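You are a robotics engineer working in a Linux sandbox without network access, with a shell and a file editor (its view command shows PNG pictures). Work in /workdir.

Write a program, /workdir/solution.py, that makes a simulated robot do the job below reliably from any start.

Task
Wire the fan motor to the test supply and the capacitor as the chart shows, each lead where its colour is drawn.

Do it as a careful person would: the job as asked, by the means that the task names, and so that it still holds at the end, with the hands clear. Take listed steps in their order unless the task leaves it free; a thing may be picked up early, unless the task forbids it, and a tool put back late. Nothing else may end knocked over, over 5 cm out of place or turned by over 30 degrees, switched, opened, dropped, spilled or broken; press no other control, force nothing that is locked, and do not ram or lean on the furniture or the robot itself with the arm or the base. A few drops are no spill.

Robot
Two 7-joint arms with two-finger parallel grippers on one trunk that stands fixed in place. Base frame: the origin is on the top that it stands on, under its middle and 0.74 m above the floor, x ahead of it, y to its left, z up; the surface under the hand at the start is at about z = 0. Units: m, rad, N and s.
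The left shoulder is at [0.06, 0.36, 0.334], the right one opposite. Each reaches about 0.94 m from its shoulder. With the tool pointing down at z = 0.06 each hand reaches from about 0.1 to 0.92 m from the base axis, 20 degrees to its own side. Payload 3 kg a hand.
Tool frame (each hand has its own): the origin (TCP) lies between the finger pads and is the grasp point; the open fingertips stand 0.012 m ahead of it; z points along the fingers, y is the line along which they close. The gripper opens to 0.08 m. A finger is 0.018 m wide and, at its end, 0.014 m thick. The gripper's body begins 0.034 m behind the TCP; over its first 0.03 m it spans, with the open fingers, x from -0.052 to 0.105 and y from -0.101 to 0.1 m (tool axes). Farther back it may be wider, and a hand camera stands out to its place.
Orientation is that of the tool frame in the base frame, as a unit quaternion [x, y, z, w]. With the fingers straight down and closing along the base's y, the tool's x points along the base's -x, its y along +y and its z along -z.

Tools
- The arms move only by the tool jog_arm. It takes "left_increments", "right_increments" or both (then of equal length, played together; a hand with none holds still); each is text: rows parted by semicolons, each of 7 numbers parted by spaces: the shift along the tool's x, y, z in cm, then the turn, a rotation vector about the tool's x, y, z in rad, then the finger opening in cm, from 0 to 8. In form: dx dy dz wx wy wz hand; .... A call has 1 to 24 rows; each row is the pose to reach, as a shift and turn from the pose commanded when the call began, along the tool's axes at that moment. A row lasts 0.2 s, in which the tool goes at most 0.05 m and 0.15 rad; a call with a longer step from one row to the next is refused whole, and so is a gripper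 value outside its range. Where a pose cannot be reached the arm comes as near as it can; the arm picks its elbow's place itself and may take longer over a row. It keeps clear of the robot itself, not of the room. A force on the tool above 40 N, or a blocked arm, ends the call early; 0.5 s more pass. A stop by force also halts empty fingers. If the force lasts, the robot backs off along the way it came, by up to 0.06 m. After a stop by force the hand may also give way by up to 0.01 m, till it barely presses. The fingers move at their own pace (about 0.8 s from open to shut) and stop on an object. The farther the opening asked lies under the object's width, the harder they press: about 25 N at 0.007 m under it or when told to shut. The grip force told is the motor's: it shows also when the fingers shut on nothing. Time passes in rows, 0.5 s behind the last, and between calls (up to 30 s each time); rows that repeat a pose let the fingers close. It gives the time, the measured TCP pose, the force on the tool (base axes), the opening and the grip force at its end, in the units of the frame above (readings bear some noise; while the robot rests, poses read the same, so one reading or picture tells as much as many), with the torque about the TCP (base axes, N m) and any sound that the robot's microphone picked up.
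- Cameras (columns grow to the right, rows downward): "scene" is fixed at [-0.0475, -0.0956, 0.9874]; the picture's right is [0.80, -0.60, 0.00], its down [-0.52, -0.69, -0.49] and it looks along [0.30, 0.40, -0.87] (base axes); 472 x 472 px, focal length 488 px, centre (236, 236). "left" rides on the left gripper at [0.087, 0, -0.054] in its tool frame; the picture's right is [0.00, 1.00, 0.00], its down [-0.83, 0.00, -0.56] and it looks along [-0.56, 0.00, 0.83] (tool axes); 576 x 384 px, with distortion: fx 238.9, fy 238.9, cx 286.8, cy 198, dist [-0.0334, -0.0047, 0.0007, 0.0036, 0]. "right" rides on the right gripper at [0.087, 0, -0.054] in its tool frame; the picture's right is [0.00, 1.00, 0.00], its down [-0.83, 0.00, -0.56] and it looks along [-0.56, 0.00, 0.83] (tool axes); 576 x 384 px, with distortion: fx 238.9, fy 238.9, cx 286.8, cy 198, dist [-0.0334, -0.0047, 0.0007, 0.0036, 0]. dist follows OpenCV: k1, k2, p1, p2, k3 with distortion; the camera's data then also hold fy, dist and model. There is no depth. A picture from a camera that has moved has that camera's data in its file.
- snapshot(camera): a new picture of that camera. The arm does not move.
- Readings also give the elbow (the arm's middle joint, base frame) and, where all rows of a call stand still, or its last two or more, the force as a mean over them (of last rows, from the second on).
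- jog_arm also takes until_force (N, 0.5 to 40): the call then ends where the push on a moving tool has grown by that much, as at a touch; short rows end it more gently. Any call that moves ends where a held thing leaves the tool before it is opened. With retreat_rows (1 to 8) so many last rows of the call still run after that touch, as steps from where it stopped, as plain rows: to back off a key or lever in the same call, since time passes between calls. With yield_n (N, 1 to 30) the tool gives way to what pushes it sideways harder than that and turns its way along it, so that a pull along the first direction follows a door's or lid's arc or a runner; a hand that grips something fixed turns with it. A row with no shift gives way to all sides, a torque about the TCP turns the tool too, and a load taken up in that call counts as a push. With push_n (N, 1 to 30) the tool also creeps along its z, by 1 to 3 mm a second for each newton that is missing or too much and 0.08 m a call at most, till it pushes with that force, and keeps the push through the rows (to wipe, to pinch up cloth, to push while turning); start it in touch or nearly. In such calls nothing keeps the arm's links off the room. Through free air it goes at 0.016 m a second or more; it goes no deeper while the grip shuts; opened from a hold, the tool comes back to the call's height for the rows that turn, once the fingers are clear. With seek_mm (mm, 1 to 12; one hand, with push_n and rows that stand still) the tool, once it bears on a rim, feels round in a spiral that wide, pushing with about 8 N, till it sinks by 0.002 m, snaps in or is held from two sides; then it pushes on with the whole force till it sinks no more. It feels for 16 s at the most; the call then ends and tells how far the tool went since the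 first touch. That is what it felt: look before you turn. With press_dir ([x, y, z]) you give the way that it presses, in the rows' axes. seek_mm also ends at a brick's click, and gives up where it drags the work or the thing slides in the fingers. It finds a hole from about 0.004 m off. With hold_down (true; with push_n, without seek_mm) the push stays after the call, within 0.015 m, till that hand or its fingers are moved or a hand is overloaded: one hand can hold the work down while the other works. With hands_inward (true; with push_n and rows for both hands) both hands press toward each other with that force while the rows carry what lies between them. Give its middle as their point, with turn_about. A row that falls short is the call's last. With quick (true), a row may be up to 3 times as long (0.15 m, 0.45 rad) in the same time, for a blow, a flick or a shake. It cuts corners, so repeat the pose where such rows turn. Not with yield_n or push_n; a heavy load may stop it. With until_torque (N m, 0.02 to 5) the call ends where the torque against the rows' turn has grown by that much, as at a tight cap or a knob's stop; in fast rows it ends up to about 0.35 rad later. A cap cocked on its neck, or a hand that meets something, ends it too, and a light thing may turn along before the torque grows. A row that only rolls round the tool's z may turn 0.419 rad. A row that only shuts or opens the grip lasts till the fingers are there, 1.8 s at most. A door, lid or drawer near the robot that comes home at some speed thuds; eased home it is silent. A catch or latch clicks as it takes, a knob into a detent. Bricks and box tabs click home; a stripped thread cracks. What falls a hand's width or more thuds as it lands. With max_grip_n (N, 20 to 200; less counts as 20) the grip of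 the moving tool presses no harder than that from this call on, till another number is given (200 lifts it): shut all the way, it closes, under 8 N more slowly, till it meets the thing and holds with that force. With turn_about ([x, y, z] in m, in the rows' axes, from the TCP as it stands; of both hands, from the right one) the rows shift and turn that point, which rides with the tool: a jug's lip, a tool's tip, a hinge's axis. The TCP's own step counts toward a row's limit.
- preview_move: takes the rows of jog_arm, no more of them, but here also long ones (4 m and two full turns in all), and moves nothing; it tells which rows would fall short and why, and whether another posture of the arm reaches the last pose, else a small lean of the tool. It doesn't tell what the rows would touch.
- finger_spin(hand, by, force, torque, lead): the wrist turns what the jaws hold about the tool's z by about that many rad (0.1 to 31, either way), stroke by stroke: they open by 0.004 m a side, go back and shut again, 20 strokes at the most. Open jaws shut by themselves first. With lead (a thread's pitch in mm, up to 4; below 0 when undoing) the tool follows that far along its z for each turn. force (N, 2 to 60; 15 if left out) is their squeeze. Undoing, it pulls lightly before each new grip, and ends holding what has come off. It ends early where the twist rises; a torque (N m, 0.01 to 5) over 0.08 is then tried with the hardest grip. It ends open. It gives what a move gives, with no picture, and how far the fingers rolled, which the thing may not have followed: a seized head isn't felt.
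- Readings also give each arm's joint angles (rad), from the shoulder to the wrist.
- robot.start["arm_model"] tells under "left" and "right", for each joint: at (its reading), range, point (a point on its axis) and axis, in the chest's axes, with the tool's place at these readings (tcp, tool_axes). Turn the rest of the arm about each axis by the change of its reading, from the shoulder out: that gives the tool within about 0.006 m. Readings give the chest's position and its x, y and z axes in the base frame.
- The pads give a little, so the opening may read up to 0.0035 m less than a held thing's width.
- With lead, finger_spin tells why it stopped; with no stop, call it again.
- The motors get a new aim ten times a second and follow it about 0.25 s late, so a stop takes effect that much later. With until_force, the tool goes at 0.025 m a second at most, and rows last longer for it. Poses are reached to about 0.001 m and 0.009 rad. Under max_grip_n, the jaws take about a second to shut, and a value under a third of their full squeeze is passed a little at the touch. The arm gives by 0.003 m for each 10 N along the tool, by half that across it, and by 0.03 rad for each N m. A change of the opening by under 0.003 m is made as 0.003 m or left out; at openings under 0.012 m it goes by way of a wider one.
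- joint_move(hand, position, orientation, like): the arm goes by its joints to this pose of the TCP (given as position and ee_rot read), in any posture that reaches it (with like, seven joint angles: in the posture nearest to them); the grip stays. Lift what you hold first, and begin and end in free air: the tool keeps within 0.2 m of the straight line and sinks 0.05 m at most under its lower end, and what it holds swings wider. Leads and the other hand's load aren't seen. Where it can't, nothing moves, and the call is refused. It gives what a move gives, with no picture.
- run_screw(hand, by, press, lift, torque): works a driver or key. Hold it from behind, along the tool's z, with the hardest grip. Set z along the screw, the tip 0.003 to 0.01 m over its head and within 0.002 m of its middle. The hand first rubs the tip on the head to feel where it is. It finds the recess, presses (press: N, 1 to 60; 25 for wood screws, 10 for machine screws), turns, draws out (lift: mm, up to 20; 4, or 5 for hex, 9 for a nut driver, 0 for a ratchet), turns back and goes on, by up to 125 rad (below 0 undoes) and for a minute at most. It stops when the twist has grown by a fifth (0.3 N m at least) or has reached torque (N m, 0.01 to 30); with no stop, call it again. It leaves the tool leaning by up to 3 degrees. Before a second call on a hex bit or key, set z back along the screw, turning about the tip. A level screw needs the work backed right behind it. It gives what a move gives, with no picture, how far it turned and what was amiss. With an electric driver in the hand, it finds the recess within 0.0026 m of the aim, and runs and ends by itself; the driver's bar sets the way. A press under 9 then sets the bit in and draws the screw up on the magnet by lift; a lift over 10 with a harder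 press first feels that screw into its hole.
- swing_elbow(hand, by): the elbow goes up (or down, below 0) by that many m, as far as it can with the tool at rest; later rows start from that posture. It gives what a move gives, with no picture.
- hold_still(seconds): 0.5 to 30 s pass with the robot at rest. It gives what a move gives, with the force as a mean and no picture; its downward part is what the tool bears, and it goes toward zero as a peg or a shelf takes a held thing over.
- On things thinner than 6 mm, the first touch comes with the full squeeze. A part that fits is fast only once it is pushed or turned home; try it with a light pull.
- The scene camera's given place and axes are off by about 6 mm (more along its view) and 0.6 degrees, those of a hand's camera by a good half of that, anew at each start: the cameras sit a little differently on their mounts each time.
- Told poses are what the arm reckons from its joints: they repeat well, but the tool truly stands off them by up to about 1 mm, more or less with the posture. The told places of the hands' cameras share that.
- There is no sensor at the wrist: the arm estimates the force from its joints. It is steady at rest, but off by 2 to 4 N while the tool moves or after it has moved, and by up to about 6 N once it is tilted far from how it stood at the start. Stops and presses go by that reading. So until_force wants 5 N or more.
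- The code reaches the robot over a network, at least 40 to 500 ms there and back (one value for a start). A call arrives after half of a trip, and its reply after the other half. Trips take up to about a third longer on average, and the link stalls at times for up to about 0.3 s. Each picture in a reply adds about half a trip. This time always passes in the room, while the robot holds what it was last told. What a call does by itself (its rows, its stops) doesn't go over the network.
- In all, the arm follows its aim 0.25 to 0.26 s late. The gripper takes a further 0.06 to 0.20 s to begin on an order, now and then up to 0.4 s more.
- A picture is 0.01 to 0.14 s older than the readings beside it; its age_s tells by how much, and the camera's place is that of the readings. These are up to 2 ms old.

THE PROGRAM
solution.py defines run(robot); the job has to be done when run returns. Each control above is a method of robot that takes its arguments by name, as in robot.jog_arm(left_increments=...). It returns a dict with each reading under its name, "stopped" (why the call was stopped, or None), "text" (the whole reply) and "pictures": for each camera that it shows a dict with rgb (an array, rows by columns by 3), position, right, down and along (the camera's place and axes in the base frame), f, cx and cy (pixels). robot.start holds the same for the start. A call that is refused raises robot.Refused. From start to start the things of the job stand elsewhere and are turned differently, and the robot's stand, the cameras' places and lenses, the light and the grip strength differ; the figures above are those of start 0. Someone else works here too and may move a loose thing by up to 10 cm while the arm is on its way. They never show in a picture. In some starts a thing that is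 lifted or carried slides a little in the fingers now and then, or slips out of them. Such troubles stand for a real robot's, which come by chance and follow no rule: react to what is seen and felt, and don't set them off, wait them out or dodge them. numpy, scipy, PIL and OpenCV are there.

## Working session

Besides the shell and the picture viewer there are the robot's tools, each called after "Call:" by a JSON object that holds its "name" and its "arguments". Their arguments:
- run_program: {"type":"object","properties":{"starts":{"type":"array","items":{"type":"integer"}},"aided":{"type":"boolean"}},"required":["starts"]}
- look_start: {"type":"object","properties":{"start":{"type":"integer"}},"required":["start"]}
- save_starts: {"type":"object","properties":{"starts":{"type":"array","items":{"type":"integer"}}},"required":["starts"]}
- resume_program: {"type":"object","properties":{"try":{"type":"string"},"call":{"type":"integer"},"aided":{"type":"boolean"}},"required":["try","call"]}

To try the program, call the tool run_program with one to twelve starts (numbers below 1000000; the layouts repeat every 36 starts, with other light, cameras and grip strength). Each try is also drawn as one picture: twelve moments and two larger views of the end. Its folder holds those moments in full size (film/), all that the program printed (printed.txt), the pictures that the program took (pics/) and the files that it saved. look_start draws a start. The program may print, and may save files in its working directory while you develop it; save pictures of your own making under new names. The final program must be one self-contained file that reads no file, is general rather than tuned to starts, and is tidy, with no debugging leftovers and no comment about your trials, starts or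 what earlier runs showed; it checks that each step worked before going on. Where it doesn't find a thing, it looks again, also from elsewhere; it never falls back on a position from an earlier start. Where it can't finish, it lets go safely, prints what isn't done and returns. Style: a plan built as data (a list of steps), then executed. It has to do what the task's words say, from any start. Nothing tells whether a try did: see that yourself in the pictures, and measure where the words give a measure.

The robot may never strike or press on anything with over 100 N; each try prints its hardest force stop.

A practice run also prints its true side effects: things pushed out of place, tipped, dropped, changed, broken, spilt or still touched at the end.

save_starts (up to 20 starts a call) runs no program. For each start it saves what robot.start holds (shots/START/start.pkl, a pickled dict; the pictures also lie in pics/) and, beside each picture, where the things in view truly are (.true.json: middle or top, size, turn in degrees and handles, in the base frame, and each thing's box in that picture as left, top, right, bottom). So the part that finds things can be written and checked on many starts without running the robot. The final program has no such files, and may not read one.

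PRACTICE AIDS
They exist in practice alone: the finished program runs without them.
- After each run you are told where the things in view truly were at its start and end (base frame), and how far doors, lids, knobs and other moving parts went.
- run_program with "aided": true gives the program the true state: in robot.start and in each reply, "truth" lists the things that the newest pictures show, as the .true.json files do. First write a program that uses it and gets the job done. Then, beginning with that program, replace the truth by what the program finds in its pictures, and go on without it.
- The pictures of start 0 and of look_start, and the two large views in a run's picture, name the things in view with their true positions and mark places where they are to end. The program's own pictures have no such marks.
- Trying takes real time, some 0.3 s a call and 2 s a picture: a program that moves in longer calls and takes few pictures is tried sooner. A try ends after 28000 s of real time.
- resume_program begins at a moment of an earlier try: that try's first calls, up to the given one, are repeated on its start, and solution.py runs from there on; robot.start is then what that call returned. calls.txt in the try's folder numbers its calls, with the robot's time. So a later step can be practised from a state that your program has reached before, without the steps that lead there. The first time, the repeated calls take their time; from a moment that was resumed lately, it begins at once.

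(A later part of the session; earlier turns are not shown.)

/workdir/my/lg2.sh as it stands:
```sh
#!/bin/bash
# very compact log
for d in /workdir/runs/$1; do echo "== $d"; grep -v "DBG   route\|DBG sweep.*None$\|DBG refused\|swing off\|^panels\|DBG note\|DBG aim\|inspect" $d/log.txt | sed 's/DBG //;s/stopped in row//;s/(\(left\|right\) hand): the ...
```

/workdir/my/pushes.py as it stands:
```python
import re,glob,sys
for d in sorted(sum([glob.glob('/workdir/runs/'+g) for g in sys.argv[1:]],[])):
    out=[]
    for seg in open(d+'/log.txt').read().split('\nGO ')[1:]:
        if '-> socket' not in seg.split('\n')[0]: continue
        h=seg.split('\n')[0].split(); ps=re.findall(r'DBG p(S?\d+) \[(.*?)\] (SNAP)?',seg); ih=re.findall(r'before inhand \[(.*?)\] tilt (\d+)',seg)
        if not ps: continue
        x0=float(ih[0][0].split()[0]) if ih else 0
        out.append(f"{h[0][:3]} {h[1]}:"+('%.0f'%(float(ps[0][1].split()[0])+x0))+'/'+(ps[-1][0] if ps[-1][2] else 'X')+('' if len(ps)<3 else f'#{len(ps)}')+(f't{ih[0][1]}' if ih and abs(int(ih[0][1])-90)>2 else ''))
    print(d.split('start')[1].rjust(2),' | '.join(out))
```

Call:
{"name": "run_program", "arguments": {"starts": [77,78,79,80,81,84,86,87,89,88,97,74], "aided": false}}

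```text
start 77: the program ran to its end; ended at 952 s after 325 calls; force stops 0; side effects: none; picture: runs/050_start77/film.png
truly, at the start (base frame, m): red patch lead middle [0.399, 0.865, 0.003]; red plug middle [0.39, 0.751, 0.007], turned -171.0 degrees; red plug middle [0.442, 0.759, 0.007], turned -171.0 degrees; yellow patch lead middle [0.159, 0.1, 0.003]; blue patch lead middle [0.264, -0.008, 0.003]; blue plug middle [0.3, 0.1, 0.007], turned -32.0 degrees; blue plug middle [0.344, 0.073, 0.007], turned -32.0 degrees
truly, at the end (base frame, m): black patch lead middle [0.142, 0.584, 0.019]; black plug middle [0.248, 0.55, 0.042], turned -90.0 degrees; black plug middle [0.248, 0.625, 0.042], turned -90.0 degrees; red patch lead middle [0.145, 0.585, 0.023]; red plug middle [0.248, 0.51, 0.042], turned -90.0 degrees; red plug middle [0.248, 0.665, 0.042], turned -90.0 degrees; yellow patch lead middle [0.22, 0.357, 0.024]; yellow plug middle [0.248, 0.245, 0.042], turned -90.0 degrees; yellow plug middle [0.248, 0.47, 0.042], turned -90.0 degrees; blue patch lead middle [0.202, 0.315, 0.019]; blue plug middle [0.248, 0.205, 0.042], turned -91.0 degrees; blue plug middle [0.248, 0.43, 0.042], turned -90.0 degrees
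All four leads are plugged in as the chart shows.

start 78: the program ran to its end; ended at 848 s after 318 calls; force stops 0; side effects: none; picture: runs/050_start78/film.png
truly, at the start (base frame, m): black patch lead middle [0.178, 0.784, 0.003]; red patch lead middle [0.427, 0.875, 0.003]; red plug middle [0.36, 0.783, 0.007], turned 157.0 degrees; red plug middle [0.408, 0.763, 0.007], turned 157.0 degrees; yellow patch lead middle [0.252, 0.045, 0.003]; yellow plug middle [0.177, 0.131, 0.007], turned 28.0 degrees; yellow plug middle [0.223, 0.155, 0.007], turned 28.0 degrees; blue patch lead middle [0.345, -0.033, 0.003]; blue plug middle [0.366, 0.079, 0.007], turned -24.0 degrees; blue plug middle [0.413, 0.058, 0.007], turned -24.0 degrees
truly, at the end (base frame, m): black patch lead middle [0.141, 0.584, 0.019]; black plug middle [0.248, 0.55, 0.042], turned -90.0 degrees; black plug middle [0.248, 0.625, 0.042], turned -90.0 degrees; red patch lead middle [0.144, 0.585, 0.022]; red plug middle [0.247, 0.51, 0.042], turned -90.0 degrees; red plug middle [0.248, 0.665, 0.042], turned -90.0 degrees; yellow patch lead middle [0.209, 0.351, 0.025]; yellow plug middle [0.248, 0.245, 0.042], turned -90.0 degrees; yellow plug middle [0.248, 0.47, 0.042], turned -90.0 degrees; blue patch lead middle [0.211, 0.317, 0.016]; blue plug middle [0.248, 0.205, 0.042], turned -91.0 degrees; blue plug middle [0.248, 0.43, 0.042], turned -90.0 degrees
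All four leads are plugged in as the chart shows.

start 79: the program ran to its end; ended at 867 s after 305 calls; force stops 0; side effects: none; picture: runs/050_start79/film.png
truly, at the start (base frame, m): black patch lead middle [0.17, 0.741, 0.003]; black plug middle [0.09, 0.66, 0.007], turned 148.0 degrees; black plug middle [0.134, 0.633, 0.007], turned 148.0 degrees; red patch lead middle [0.347, 0.89, 0.003]; red plug middle [0.306, 0.784, 0.007], turned 172.0 degrees; red plug middle [0.357, 0.776, 0.007], turned 172.0 degrees; blue patch lead middle [0.288, 0.008, 0.003]; blue plug middle [0.3, 0.121, 0.007], turned -19.0 degrees; blue plug middle [0.349, 0.104, 0.007], turned -19.0 degrees
truly, at the end (base frame, m): black patch lead middle [0.141, 0.585, 0.019]; black plug middle [0.248, 0.55, 0.042], turned -90.0 degrees; black plug middle [0.248, 0.625, 0.042], turned -90.0 degrees; red patch lead middle [0.145, 0.585, 0.022]; red plug middle [0.248, 0.51, 0.042], turned -90.0 degrees; red plug middle [0.248, 0.665, 0.042], turned -90.0 degrees; yellow patch lead middle [0.22, 0.357, 0.021]; yellow plug middle [0.248, 0.245, 0.042], turned -90.0 degrees; yellow plug middle [0.248, 0.47, 0.042], turned -90.0 degrees; blue patch lead middle [0.206, 0.315, 0.018]; blue plug middle [0.248, 0.205, 0.042], turned -90.0 degrees; blue plug middle [0.248, 0.43, 0.042], turned -90.0 degrees
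All four leads are plugged in as the chart shows.

start 80: the program ran to its end; ended at 936 s after 293 calls; force stops 0; side effects: none; picture: runs/050_start80/film.png
truly, at the start (base frame, m): black patch lead middle [0.199, 0.724, 0.003]; black plug middle [0.127, 0.636, 0.007], turned 154.0 degrees; black plug middle [0.173, 0.613, 0.007], turned 154.0 degrees; red patch lead middle [0.332, 0.898, 0.003]; red plug middle [0.311, 0.786, 0.007], turned -178.0 degrees; red plug middle [0.363, 0.788, 0.007], turned -178.0 degrees; yellow patch lead middle [0.241, -0.013, 0.003]; yellow plug middle [0.161, 0.067, 0.007], turned 32.0 degrees; yellow plug middle [0.205, 0.095, 0.007], turned 32.0 degrees; blue patch lead middle [0.368, -0.001, 0.003]; blue plug middle [0.329, 0.106, 0.007], turned 7.0 degrees; blue plug middle [0.381, 0.112, 0.007], turned 7.0 degrees
truly, at the end (base frame, m): black patch lead middle [0.142, 0.584, 0.019]; black plug middle [0.248, 0.55, 0.042], turned -90.0 degrees; black plug middle [0.248, 0.625, 0.042], turned -90.0 degrees; red patch lead middle [0.145, 0.585, 0.022]; red plug middle [0.248, 0.51, 0.042], turned -90.0 degrees; red plug middle [0.248, 0.665, 0.042], turned -90.0 degrees; yellow patch lead middle [0.222, 0.356, 0.02]; yellow plug middle [0.248, 0.245, 0.042], turned -90.0 degrees; yellow plug middle [0.248, 0.47, 0.042], turned -90.0 degrees; blue patch lead middle [0.204, 0.314, 0.019]; blue plug middle [0.248, 0.205, 0.042], turned -91.0 degrees; blue plug middle [0.247, 0.43, 0.042], turned -90.0 degrees
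All four leads are plugged in as the chart shows.

start 81: the program ran to its end; ended at 1026 s after 350 calls; force stops 0; side effects: none; picture: runs/050_start81/film.png
truly, at the start (base frame, m): black patch lead middle [0.247, 0.79, 0.003]; black plug middle [0.187, 0.693, 0.007], turned 162.0 degrees; black plug middle [0.236, 0.677, 0.007], turned 162.0 degrees; red patch lead middle [0.36, 0.88, 0.003]; red plug middle [0.331, 0.77, 0.007], turned 179.0 degrees; red plug middle [0.383, 0.769, 0.007], turned 179.0 degrees; yellow patch lead middle [0.193, -0.01, 0.003]; yellow plug middle [0.166, 0.101, 0.007], turned 0.0 degrees; yellow plug middle [0.218, 0.101, 0.007], turned 1.0 degrees; blue patch lead middle [0.165, 0.116, 0.003]; blue plug middle [0.162, 0.23, 0.007], turned -12.0 degrees; blue plug middle [0.212, 0.219, 0.007], turned -12.0 degrees
truly, at the end (base frame, m): black patch lead middle [0.141, 0.584, 0.019]; black plug middle [0.248, 0.55, 0.042], turned -90.0 degrees; black plug middle [0.248, 0.625, 0.042], turned -90.0 degrees; red patch lead middle [0.145, 0.584, 0.022]; red plug middle [0.248, 0.51, 0.042], turned -90.0 degrees; red plug middle [0.248, 0.665, 0.042], turned -90.0 degrees; yellow patch lead middle [0.221, 0.357, 0.021]; yellow plug middle [0.248, 0.245, 0.042], turned -90.0 degrees; yellow plug middle [0.247, 0.47, 0.042], turned -90.0 degrees; blue patch lead middle [0.205, 0.316, 0.018]; blue plug middle [0.248, 0.205, 0.042], turned -91.0 degrees; blue plug middle [0.248, 0.43, 0.042], turned -90.0 degrees
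All four leads are plugged in as the chart shows.

start 84: the program ran to its end; ended at 866 s after 300 calls; force stops 0; side effects: none; picture: runs/050_start84/film.png
truly, at the start (base frame, m): black patch lead middle [0.079, 0.873, 0.003]; black plug middle [0.112, 0.764, 0.007], turned -149.0 degrees; black plug middle [0.157, 0.79, 0.007], turned -150.0 degrees; red patch lead middle [0.405, 0.846, 0.003]; red plug middle [0.326, 0.764, 0.007], turned 150.0 degrees; red plug middle [0.371, 0.738, 0.007], turned 149.0 degrees; yellow patch lead middle [0.131, 0.097, 0.003]; yellow plug middle [0.166, 0.206, 0.007], turned -31.0 degrees; yellow plug middle [0.211, 0.179, 0.007], turned -31.0 degrees; blue patch lead middle [0.418, -0.016, 0.003]; blue plug middle [0.369, 0.087, 0.007], turned 12.0 degrees; blue plug middle [0.42, 0.098, 0.007], turned 12.0 degrees
truly, at the end (base frame, m): black patch lead middle [0.141, 0.583, 0.019]; black plug middle [0.248, 0.55, 0.042], turned -90.0 degrees; black plug middle [0.248, 0.625, 0.042], turned -90.0 degrees; red patch lead middle [0.145, 0.585, 0.023]; red plug middle [0.248, 0.51, 0.042], turned -90.0 degrees; red plug middle [0.248, 0.665, 0.042], turned -90.0 degrees; yellow patch lead middle [0.22, 0.355, 0.025]; yellow plug middle [0.248, 0.245, 0.042], turned -90.0 degrees; yellow plug middle [0.248, 0.47, 0.042], turned -90.0 degrees; blue patch lead middle [0.201, 0.313, 0.018]; blue plug middle [0.248, 0.205, 0.042], turned -90.0 degrees; blue plug middle [0.248, 0.43, 0.042], turned -90.0 degrees
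All four leads are plugged in as the chart shows.

start 86: the program ran to its end; ended at 1004 s after 344 calls; force stops 0; side effects: none; picture: runs/050_start86/film.png
truly, at the start (base frame, m): black patch lead middle [0.22, 0.863, 0.003]; black plug middle [0.146, 0.777, 0.007], turned 153.0 degrees; black plug middle [0.192, 0.753, 0.007], turned 153.0 degrees; red patch lead middle [0.313, 0.893, 0.003]; red plug middle [0.326, 0.78, 0.007], turned -160.0 degrees; red plug middle [0.375, 0.798, 0.007], turned -160.0 degrees; yellow patch lead middle [0.101, 0.096, 0.003]; yellow plug middle [0.056, 0.201, 0.007], turned 10.0 degrees; blue patch lead middle [0.317, -0.042, 0.003]; blue plug middle [0.319, 0.072, 0.007], turned -14.0 degrees; blue plug middle [0.369, 0.06, 0.007], turned -14.0 degrees
truly, at the end (base frame, m): black patch lead middle [0.141, 0.584, 0.019]; black plug middle [0.247, 0.55, 0.042], turned -90.0 degrees; black plug middle [0.248, 0.625, 0.042], turned -90.0 degrees; red patch lead middle [0.145, 0.584, 0.022]; red plug middle [0.248, 0.51, 0.042], turned -90.0 degrees; red plug middle [0.248, 0.665, 0.042], turned -89.0 degrees; yellow patch lead middle [0.214, 0.353, 0.026]; yellow plug middle [0.248, 0.245, 0.042], turned -90.0 degrees; yellow plug middle [0.248, 0.47, 0.042], turned -90.0 degrees; blue patch lead middle [0.208, 0.316, 0.017]; blue plug middle [0.248, 0.205, 0.042], turned -90.0 degrees; blue plug middle [0.248, 0.43, 0.042], turned -90.0 degrees
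All four leads are plugged in as the chart shows.

start 87: the program ran to its end; ended at 832 s after 304 calls; force stops 0; side effects: none; picture: runs/050_start87/film.png
truly, at the start (base frame, m): black patch lead middle [0.098, 0.857, 0.003]; black plug middle [0.073, 0.746, 0.007], turned -179.0 degrees; black plug middle [0.125, 0.746, 0.007], turned -179.0 degrees; red patch lead middle [0.292, 0.845, 0.003]; red plug middle [0.281, 0.732, 0.007], turned -172.0 degrees; red plug middle [0.333, 0.739, 0.007], turned -172.0 degrees; yellow patch lead middle [0.131, -0.028, 0.003]; yellow plug middle [0.17, 0.079, 0.007], turned -33.0 degrees; yellow plug middle [0.214, 0.051, 0.007], turned -33.0 degrees; blue patch lead middle [0.42, 0.027, 0.003]; blue plug middle [0.343, 0.111, 0.007], turned 30.0 degrees; blue plug middle [0.388, 0.136, 0.007], turned 30.0 degrees
truly, at the end (base frame, m): black patch lead middle [0.141, 0.588, 0.019]; black plug middle [0.248, 0.55, 0.042], turned -90.0 degrees; black plug middle [0.248, 0.625, 0.042], turned -90.0 degrees; red patch lead middle [0.145, 0.585, 0.023]; red plug middle [0.248, 0.51, 0.042], turned -90.0 degrees; red plug middle [0.248, 0.665, 0.042], turned -90.0 degrees; yellow patch lead middle [0.221, 0.356, 0.02]; yellow plug middle [0.248, 0.245, 0.042], turned -90.0 degrees; yellow plug middle [0.248, 0.47, 0.042], turned -90.0 degrees; blue patch lead middle [0.201, 0.313, 0.019]; blue plug middle [0.248, 0.205, 0.042], turned -91.0 degrees; blue plug middle [0.248, 0.43, 0.042], turned -90.0 degrees
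All four leads are plugged in as the chart shows.

start 89: the program ran to its end; ended at 915 s after 358 calls; force stops 0; side effects: none; picture: runs/050_start89/film.png
truly, at the start (base frame, m): black patch lead middle [0.225, 0.859, 0.003]; black plug middle [0.169, 0.759, 0.007], turned 164.0 degrees; black plug middle [0.219, 0.745, 0.007], turned 164.0 degrees; red patch lead middle [0.311, 0.869, 0.003]; red plug middle [0.297, 0.756, 0.007], turned -174.0 degrees; red plug middle [0.348, 0.761, 0.007], turned -174.0 degrees; yellow patch lead middle [0.142, 0.101, 0.003]; yellow plug middle [0.06, 0.179, 0.007], turned 33.0 degrees; yellow plug middle [0.103, 0.208, 0.007], turned 33.0 degrees; blue patch lead middle [0.475, 0.049, 0.003]; blue plug middle [0.394, 0.129, 0.007], turned 32.0 degrees; blue plug middle [0.438, 0.157, 0.007], turned 32.0 degrees
truly, at the end (base frame, m): black patch lead middle [0.141, 0.584, 0.019]; black plug middle [0.248, 0.55, 0.042], turned -90.0 degrees; black plug middle [0.248, 0.625, 0.042], turned -90.0 degrees; red patch lead middle [0.145, 0.585, 0.022]; red plug middle [0.248, 0.51, 0.042], turned -90.0 degrees; red plug middle [0.248, 0.665, 0.042], turned -90.0 degrees; yellow patch lead middle [0.22, 0.356, 0.019]; yellow plug middle [0.248, 0.245, 0.042], turned -90.0 degrees; yellow plug middle [0.248, 0.47, 0.042], turned -90.0 degrees; blue patch lead middle [0.205, 0.311, 0.019]; blue plug middle [0.248, 0.205, 0.042], turned -91.0 degrees; blue plug middle [0.248, 0.43, 0.042], turned -90.0 degrees
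All four leads are plugged in as the chart shows.

start 88: the program ran to its end; ended at 1049 s after 363 calls; force stops 0; side effects: none; picture: runs/050_start88/film.png
truly, at the start (base frame, m): black patch lead middle [0.086, 0.771, 0.003]; black plug middle [0.091, 0.657, 0.007], turned -164.0 degrees; black plug middle [0.141, 0.671, 0.007], turned -164.0 degrees; red patch lead middle [0.162, 0.825, 0.003]; red plug middle [0.193, 0.715, 0.007], turned -151.0 degrees; red plug middle [0.239, 0.74, 0.007], turned -151.0 degrees; yellow patch lead middle [0.148, 0.112, 0.003]; blue patch lead middle [0.232, 0.051, 0.003]; blue plug middle [0.205, 0.162, 0.007], turned 27.0 degrees
truly, at the end (base frame, m): black patch lead middle [0.141, 0.584, 0.019]; black plug middle [0.248, 0.55, 0.042], turned -90.0 degrees; black plug middle [0.248, 0.625, 0.042], turned -90.0 degrees; red patch lead middle [0.145, 0.583, 0.022]; red plug middle [0.248, 0.51, 0.042], turned -90.0 degrees; red plug middle [0.248, 0.665, 0.042], turned -90.0 degrees; yellow patch lead middle [0.225, 0.355, 0.022]; yellow plug middle [0.246, 0.245, 0.042], turned -90.0 degrees; yellow plug middle [0.248, 0.47, 0.042], turned -90.0 degrees; blue patch lead middle [0.209, 0.318, 0.018]; blue plug middle [0.248, 0.205, 0.042], turned -91.0 degrees; blue plug middle [0.248, 0.43, 0.042], turned -90.0 degrees
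All four leads are plugged in as the chart shows.

start 97: the program ran to its end; ended at 1214 s after 463 calls; force stops 0; side effects: none; picture: runs/050_start97/film.png
truly, at the start (base frame, m): black patch lead middle [0.189, 0.694, 0.003]; black plug middle [0.156, 0.586, 0.007], turned 176.0 degrees; black plug middle [0.208, 0.582, 0.007], turned 176.0 degrees; red patch lead middle [0.342, 0.816, 0.003]; red plug middle [0.309, 0.707, 0.007], turned 176.0 degrees; red plug middle [0.361, 0.704, 0.007], turned 176.0 degrees; yellow patch lead middle [0.247, -0.04, 0.003]; yellow plug middle [0.172, 0.047, 0.007], turned 27.0 degrees; yellow plug middle [0.22, 0.07, 0.007], turned 27.0 degrees; blue patch lead middle [0.338, -0.076, 0.004]; blue plug middle [0.331, 0.026, 0.007], turned -16.0 degrees; blue plug middle [0.388, 0.037, 0.007], turned -14.0 degrees
truly, at the end (base frame, m): black patch lead middle [0.142, 0.533, 0.019]; black plug middle [0.248, 0.5, 0.042], turned -90.0 degrees; black plug middle [0.248, 0.575, 0.042], turned -90.0 degrees; red patch lead middle [0.145, 0.535, 0.023]; red plug middle [0.248, 0.46, 0.042], turned -90.0 degrees; red plug middle [0.248, 0.615, 0.042], turned -90.0 degrees; yellow patch lead middle [0.215, 0.3, 0.021]; yellow plug middle [0.248, 0.195, 0.042], turned -90.0 degrees; yellow plug middle [0.248, 0.42, 0.042], turned -90.0 degrees; blue patch lead middle [0.16, 0.261, 0.018]; blue plug middle [0.248, 0.38, 0.042], turned -90.0 degrees; blue plug middle [0.248, 0.155, 0.042], turned -91.0 degrees
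the plug did not snap into START
the left arm found no way
the left arm found no way
the left arm found no way
the left arm found no way
the left arm found no way
the left arm found no way
All four leads are plugged in as the chart shows.

start 74: the program ran to its end; ended at 955 s after 341 calls; force stops 0; side effects: none; picture: runs/050_start74/film.png
truly, at the start (base frame, m): black patch lead middle [0.085, 0.726, 0.003]; black plug middle [0.164, 0.644, 0.007], turned -149.0 degrees; red patch lead middle [0.332, 0.803, 0.003]; red plug middle [0.394, 0.707, 0.007], turned -160.0 degrees; yellow patch lead middle [0.116, -0.057, 0.003]; yellow plug middle [0.095, 0.055, 0.007], turned -3.0 degrees; yellow plug middle [0.147, 0.053, 0.007], turned -3.0 degrees; blue patch lead middle [0.201, -0.024, 0.003]; blue plug middle [0.192, 0.09, 0.007], turned -9.0 degrees; blue plug middle [0.244, 0.082, 0.007], turned -9.0 degrees
truly, at the end (base frame, m): black patch lead middle [0.141, 0.531, 0.019]; black plug middle [0.248, 0.5, 0.042], turned -90.0 degrees; black plug middle [0.248, 0.575, 0.042], turned -90.0 degrees; red patch lead middle [0.144, 0.535, 0.022]; red plug middle [0.248, 0.46, 0.042], turned -90.0 degrees; red plug middle [0.247, 0.615, 0.042], turned -89.0 degrees; yellow patch lead middle [0.212, 0.308, 0.017]; yellow plug middle [0.248, 0.195, 0.042], turned -90.0 degrees; yellow plug middle [0.247, 0.42, 0.042], turned -90.0 degrees; blue patch lead middle [0.208, 0.261, 0.018]; blue plug middle [0.248, 0.155, 0.042], turned -90.0 degrees; blue plug middle [0.245, 0.38, 0.042], turned -90.0 degrees
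All four leads are plugged in as the chart shows.
```

```bash
cd /workdir; my/lg2.sh 050_start74 130 | grep blue;  my/lg2.sh 050_start88 130 | grep yel; my/lg2.sh 050_start97 200 | sed -n 4,18p | cut -c1-900; python my/pushes.py "050_*"
```

```text
GO blue(0.245,0.092,82) l1/20 -> (0.480,0.065,60) cost 1.6 t 77 snap 7
GO blue(0.474,0.069,83) r1/0/40/16 S cost 9.0 t 386 snap 14 |p12 [-11.6 -1.2 2.1] [-2 0 1] sunk6.1  |p28 [-11.5 -1.2 2.1] [-29 -7 4]  |p14 [-11.4 -0.9 2.1] [-13 -7 4]  |p14 [-10.1 -0.4 1.2] [-14 -11 7]  |p14 [-4.5 1.2 -0.2] [-13 -11 7]  |p28 [-1.5 1.6 -0.9] [-29 -16 5]  |pS8 [-1.7 1.5 -0.9] SNAP
GO blue(0.125,0.048,-93) r1/20/20/20 S cost 4.8 t 518 snap 16 |p12 [-5.6 -0.1 0.1] [-1 -3 0] sunk7.9  |p28 [-0.3 -0.1 0.7] SNAP 
GO yellow(0.105,0.226,116) r1/40 -> (0.170,0.110,120) cost 9.6 t 123 snap 10
GO yellow(0.199,0.134,65) l1/20/-20/20 S cost 14.0 t 188 snap 12 |p12 [-4.6 -1. 0.6] [0 2 0] sunk7.6  |p28 [ 0.5 -1. 0.9] SNAP 
GO yellow(0.150,0.136,-101) r1/20/40/16 skew S cost 8.2 t 344 snap 14 |p12 [-6.1 0. 0.2] SNAP sunk4.9 
GO yellow(0.129,0.123,-102) r1/0/-20/24 S cost 6.5 t 198 snap 10 |p12 [-5.4 -0.6 0.6] [-1 1 -2] sunk11.0  |p28 [ 0.3 -0.5 1. ] SNAP 
GO blue(0.392,0.049,75) r1/0/40/16 S cost 9.2 t 263 snap 12 |p12 [-21. 2.4 3.7] [-2 1 0] sunk0.0 ): the arm was blocked (hand on something outside);  |p12 [-29.3 5.6 -0.5] [-1 1 0] sunk0.0 ): the arm was blocked (hand on something outside);  |p12 [-17.5 -1.2 8.1] [ 0 2 -1] sunk0.0 ): the arm was blocked; 
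the plug did not snap into START
GO blue(0.133,0.062,-95) l1/20 -> (0.195,0.035,120) cost 2.1 t 405 snap 15
GO blue(0.135,0.009,165) l1/40 -> (0.170,0.060,150) cost 1.9 t 480 snap 19
noway left [1.791, 0.372, -1.47, 2.651, -2.74, -0.545, 1.534] [0.775, 0.305, 0.31, 2.467, 0.499, 0.952, 0.414] 0.018
the left arm found no way
GO blue(0.135,0.009,165) l0/20 -> (0.170,0.060,150) cost 3.0 t 480 snap 19
noway left [1.791, 0.372, -1.47, 2.651, -2.74, -0.545, 1.534] [-0.418, 1.243, 1.339, 2.567, -1.201, 1.104, -1.458] 0.018
the left arm found no way
GO blue(0.135,0.009,165) l1/20 skew -> (0.145,0.060,150) cost 3.5 t 480 snap 19
noway left [1.791, 0.372, -1.47, 2.651, -2.74, -0.545, 1.534] [-0.299, 1.272, 1.376, 2.485, -1.186, 1.319, 1.226] 0.018
the left arm found no way
GO blue(0.135,0.009,165) l0/0 -> (0.220,-0.040,150) cost 3.4 t 480 snap 19
noway left [1.791, 0.372, -1.47, 2.651, -2.74, -0.545, 1.534] [-0.398, 1.27, 1.393, 2.672, -1.588, 1.223, -1.16] 0.018
74 yel r1/0/25/24:-5/12 | yel r1/0/-20/24:-12/28#20 | blu r1/0/40/16:-12/S8#7 | blu r1/20/20/20:-6/28 | bla l1/35/-25/16:1/12 | bla l1/35/-10/16:-3/28 | red l0/5/-10/24:-5/28 | red l1/20/0/16:-1/12
77 yel l1/35/-30/12:-14/28#6 | yel r1/20/40/16:-12/28 | blu r1/0/20/24:-5/28 | blu r1/6/25/24:-6/28 | bla l0/25/-10/16:-2/28 | bla l1/35/0/16:-1/12 | red l1/20/-15/16:0/12 | red l1/35/-10/16:-6/28
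78 yel l1/35/-30/12:-4/28 | yel r1/0/-20/24:-5/28 | blu r1/0/25/24:-4/28 | blu r1/6/25/24:-12/28#7 | bla l0/25/-10/16:-3/28#3 | bla l1/35/0/16:-0/12 | red l1/20/-15/16:-1/12 | red l1/35/-10/16:-4/28
79 yel l1/20/-20/20:-14/28#7 | yel r1/20/40/16:-6/30#5 | blu r1/0/20/24:-4/28 | blu r1/6/25/24:2/12 | bla l0/25/-10/16:-2/28 | bla l1/35/0/16:-4/28 | red l1/20/-15/16:-3/28 | red l1/35/-10/16:-0/12
80 yel l1/20/-20/20:1/12 | yel r1/20/40/16:-5/28 | blu r1/0/20/24:0/12 | blu r1/6/25/24:-5/28 | bla l1/20/-10/20:-4/28#3 | bla l1/35/0/16:1/12 | red l1/20/-15/16:1/12 | red l1/35/-10/16:-3/28
81 yel l1/20/-20/20:0/12 | yel r1/20/40/16:-10/28 | blu r1/0/20/24:-8/28 | blu r1/6/25/24:-6/28 | bla l0/25/-10/16:-9/28#3 | bla l1/35/0/16:-6/28 | red l1/35/-15/16:-5/30#5 | red l1/35/-10/16:-4/28
84 yel l1/35/-30/12:-7/28 | yel r1/20/40/16:-4/28 | blu r1/0/20/24:-2/28 | blu r1/6/25/24:-2/28 | bla l0/25/-10/16:-2/28 | bla l1/35/0/16:-5/28 | red l0/31/-15/16:-7/28 | red l1/35/-10/16:-3/28
86 yel l1/35/-30/12:-4/30#5 | yel r1/0/-20/24:-6/28 | blu r1/0/25/24:-6/28 | blu r1/6/25/24:-2/12 | bla l0/25/-10/16:-3/28 | bla l1/35/0/16:-6/28 | red l1/20/-15/16:0/12 | red l1/35/-10/16:-5/28
87 yel l1/20/-20/20:-2/28 | yel r1/20/40/16:-4/28 | blu r1/6/20/16:-3/28 | blu r1/6/25/24:-4/28 | bla l1/20/-10/20:-4/28 | bla l1/35/0/16:-5/28 | red l0/25/-15/16:-4/28 | red l1/35/-10/16:-4/30#5
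88 yel l1/20/-20/20:-5/28 | yel r1/20/40/16:-6/12 | blu r1/0/20/24:-14/28#6 | blu r1/6/25/24:-7/28 | bla l0/25/-10/16:-4/28 | bla l1/35/0/16:-5/28 | red l1/20/-15/16:-11/28#5 | red l1/35/-10/16:-5/28
89 yel l1/20/-20/20:-4/12 | yel r1/20/40/16:-5/28#3 | blu l1/0/-10/24:-3/28 | blu r1/6/25/24:-5/28 | bla l0/25/-10/16:-0/28 | bla l1/35/0/16:-6/28 | red l0/18/-15/16:-1/12 | red l1/35/-10/16:-4/28#3
97 yel l1/20/-30/24:-3/28 | yel r1/0/-20/24:-5/28 | blu r1/0/40/16:-21/X#3 | bla l1/35/-20/16:-10/28 | bla l1/20/0/16:-4/28 | red l0/5/-15/24:-6/28 | red l1/20/0/16:-4/28 | blu r1/0/40/16:-2/30#5 | blu r1/0/20/24:1/12
```

```bash
cd /workdir && my/lg2.sh 050_start74 130 | grep yel | cut -c1-1500; my/lg2.sh 050_start97 200 | sed -n '19,$p' | grep -v "^the left" | cut -c1-200;  awk '/^GO blue/{c++} c==1' runs/050_start97/log.txt | grep -v route | cut -c1-200 | head -30; ls runs/050_start97/film
```

```text
GO yellow(0.147,0.066,86) r1/0/25/24 skew S cost 16.0 t 152 snap 10 |p12 [-5.4 1. 0.1] SNAP sunk5.3 
GO yellow(0.125,0.111,-93) r1/0/-20/24 S cost 7.1 t 272 snap 12 |p12 [-11.6 -0.9 -3. ] [-2 -2 1] sunk6.3  |p28 [-11. -0.8 -2.4] [-28 -5 4]  |p14 [-11. -0.8 -2.4] [-15 -5 0]  |p14 [-10.9 -0.7 -2.4] [-15 -3 -5]  |p14 [-10.6 -0.6 -1.8] [-13 -5 -8]  |p14 [-10.6 -0.6 -1.8] [-14 -3 -6]  |p14 [-10.6 -0.6 -1.9] [-14 -5 0]  |p14 [-10.6 -0.6 -1.9] [-14 -2 3]  |p14 [-10.6 -0.6 -1.9] [-15 -5 9]  |p14 [-10.6 -0.5 -2. ] [-13 -5 13]  |p14 [-10.6 -0.5 -2. ] [-15 -5 18]  |p14 [-10.6 -0.4 -2. ] [-14 -5 4]  |p28 [-10.5 -0.5 -2. ] [-28 -5 5]  |pS8 [-10.3 -0.5 -1.7] [-1 -2 1] |p30 [-8.4 -0.3 -1.2] [-30 -5 5]  |p28 [-8.3 -0.2 -1.2] [-28 -8 6]  |p14 [-8.3 -0.2 -1.2] [-14 -5 0]  |p14 [-8.3 -0.2 -1.2] [-14 -3 -6]  |p14 [-4.3 0. 0.3] [-13 -5 -7]  |p28 [1. 0.5 1. ] SNAP 
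GO blue(0.135,0.009,165) l0/0 skew -> (0.120,0.135,120) cost 9.2 t 480 snap 19
noway left [1.791, 0.372, -1.47, 2.651, -2.74, -0.545, 1.534] [1.007, 0.46, 0.39, 2.247, 2.777, -0.493, 1.966] 0.018
GO blue(0.135,0.009,165) l0/20 skew -> (0.195,-0.040,150) cost 3.9 t 480 snap 19
noway left [1.791, 0.372, -1.47, 2.651, -2.74, -0.545, 1.534] [-0.292, 1.258, 1.374, 2.504, -1.181, 1.3, -1.899] 0.018
GO black(0.155,0.575,-93) l1/35/-20/16 skew S cost 7.5 t 524 snap 20 |p12 [-9.8 -1.6 1.1] [-1 2 1] sunk7.2  |p28 [-5.2 -1.6 1.2] SNAP 
GO black(0.168,0.766,70) l1/20/0/16 S cost 3.1 t 627 snap 22 |p12 [-4. -1. 0.6] [-2 -1 0] sunk7.3  |p28 [ 0.5 -1.1 0.7] SNAP 
GO red(0.308,0.695,-94) l0/5/-15/24 S cost 8.5 t 678 snap 24 |p12 [-5.8 -0.7 -0.2] [-1 0 0] sunk7.2  |p28 [-0.5 -0.8 0.5] SNAP 
GO red(0.160,0.724,70) l1/20/0/16 S cost 2.6 t 791 snap 26 |p12 [-4.4 -1.9 0.3] [-1 0 0] sunk12.3  |p28 [ 0.3 -2. 0.6] SNAP 
GO blue(0.135,0.009,165) l1/40 -> (0.480,0.065,60) cost 3.2 t 886 snap 31
GO blue(0.480,0.044,48) r1/0/40/16 S cost 9.1 t 973 snap 34 |p12 [-2. -1.7 0.6] [-2 0 1] sunk15.0  |p28 [-1.1 -1.6 0.3] [-28 -10 8]  |p28 [-1.1 -1.5 0.2] [-28 -9 2]  |pS8 [-1.2 -1.5 0.3] [ 2 0 -2] |pR
GO blue(0.211,0.076,-98) r1/0/20/24 S cost 5.6 t 1102 snap 36 |p12 [ 0.6 -0.4 0.5] SNAP sunk5.9 
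end 1214.3 ['COMMON', 'FEED', 'LINK', 'LIVE', 'MAIN', 'NEUTRAL', 'OUT', 'START'] |All four leads are plugged in as the chart shows.
GO blue(0.392,0.049,75) r1/0/40/16  -> socket cost 9.2 t 263 snap 12
DBG note 13 blu(0.391,0.050,77)23 blu(0.334,0.038,76)18
DBG aim [-0.9  0.5  0.4] 1.06
DBG sweep True 4 0.19 [ 0.03 -0.17 -0.06  0.01  0.11 -0.15 -0.04] [0.368 0.    0.112] None
DBG sweep True 8 0.1 [-0.05 -0.1   0.01  0.01  0.06 -0.08 -0.05] [ 0.286 -0.061  0.3  ] None
DBG sweep True 8 0.1 [-0.08 -0.08  0.02  0.01  0.06 -0.07 -0.06] [ 0.215 -0.057  0.386] None
DBG sweep True 8 0.13 [-0.04 -0.14  0.01  0.02  0.09 -0.1  -0.05] [0.215 0.058 0.225] None
DBG sweep True 8 0.19 [-0.08  0.19  0.11 -0.02 -0.18  0.14  0.09] [0.217 0.14  0.134] None
DBG sweep True 5 0.19 [-0.13  0.12  0.15 -0.02 -0.18  0.09  0.11] [0.209 0.214 0.105] None
DBG sweep True 4 0.21 [-0.13  0.08  0.14 -0.02 -0.22  0.06  0.13] [0.217 0.28  0.086] None
DBG sweep True 3 0.19 [-0.08  0.03  0.07 -0.02 -0.2   0.03  0.14] [0.222 0.32  0.085] None
DBG sweep True 2 0.17 [-0.03  0.01  0.01 -0.01 -0.17 -0.    0.14] [0.231 0.307 0.082] None
DBG sweep True 1 0.13 [-0.    0.   -0.02 -0.01 -0.12  0.01  0.12] [0.215 0.376 0.076] None
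DBG p12 [-21.    2.4   3.7] [-2  1  0] sunk0.0 ): the arm was blocked (hand on something outside); the commanded pose is now the 
DBG p12 [-29.3   5.6  -0.5] [-1  1  0] sunk0.0 ): the arm was blocked (hand on something outside); the commanded pose is now the 
DBG p12 [-17.5  -1.2   8.1] [ 0  2 -1] sunk0.0 ): the arm was blocked; the commanded pose is now the measured one
DBG sweep True 1 1.83 [-0.77  0.77  1.06 -0.13 -1.81  0.87  0.73] [0.214 0.376 0.076] None
DBG refused right [1.08, 0.9, 0.27, 1.76, -0.25, -0.16, -1.7] [0.31, 1.66, 1.33, 1.63, -2.06, 0.71, -0.96] [0.002, 0.03] it found no way there; nothing moved
DBG refused right [0.3, 1.68, 1.36, 1.64, -2.07, 0.75, -0.98] [0.31, 1.66, 1.33, 1.63, -2.06, 0.71, -0.96] [0.001, -0.01] it found no way there; nothing moved
the plug did not snap into START
DBG note 14 
DBG note 15 blu(0.133,0.062,-95)16
00_0s.png
01_34s.png
02_92s.png
03_128s.png
04_187s.png
05_263s.png
06_374s.png
07_572s.png
08_785s.png
09_922s.png
10_1086s.png
11_1214s.png
```

View /workdir/runs/050_start97/film.png

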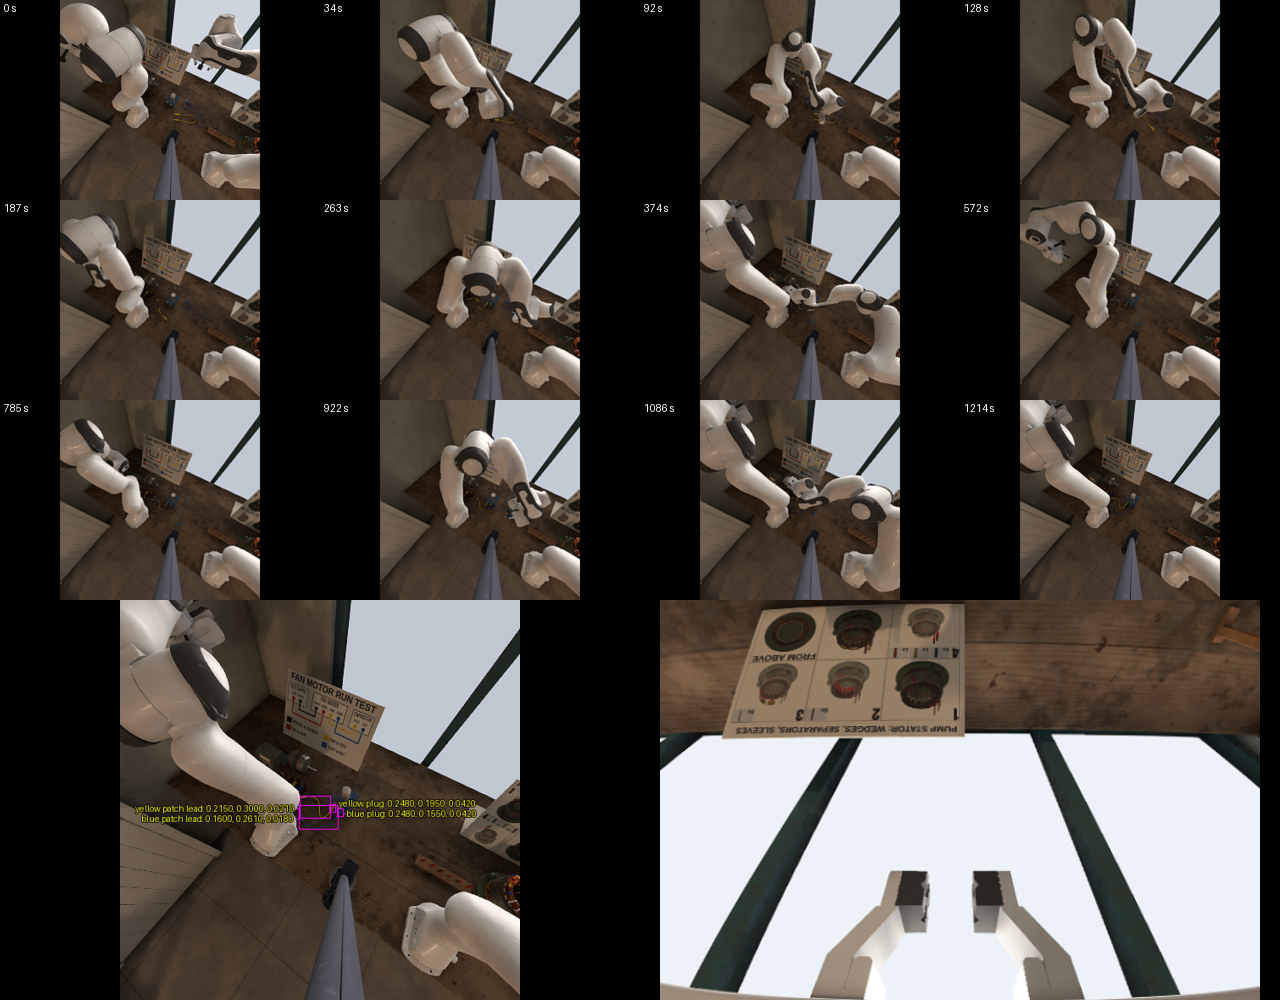

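```bash
cd /workdir && wc -l src/*.py
```

```text
  252 src/bench.py
  241 src/core.py
  148 src/leads.py
  333 src/motion.py
  116 src/panels.py
  287 src/plan.py
  327 src/task.py
  106 src/vision.py
 1810 total
```

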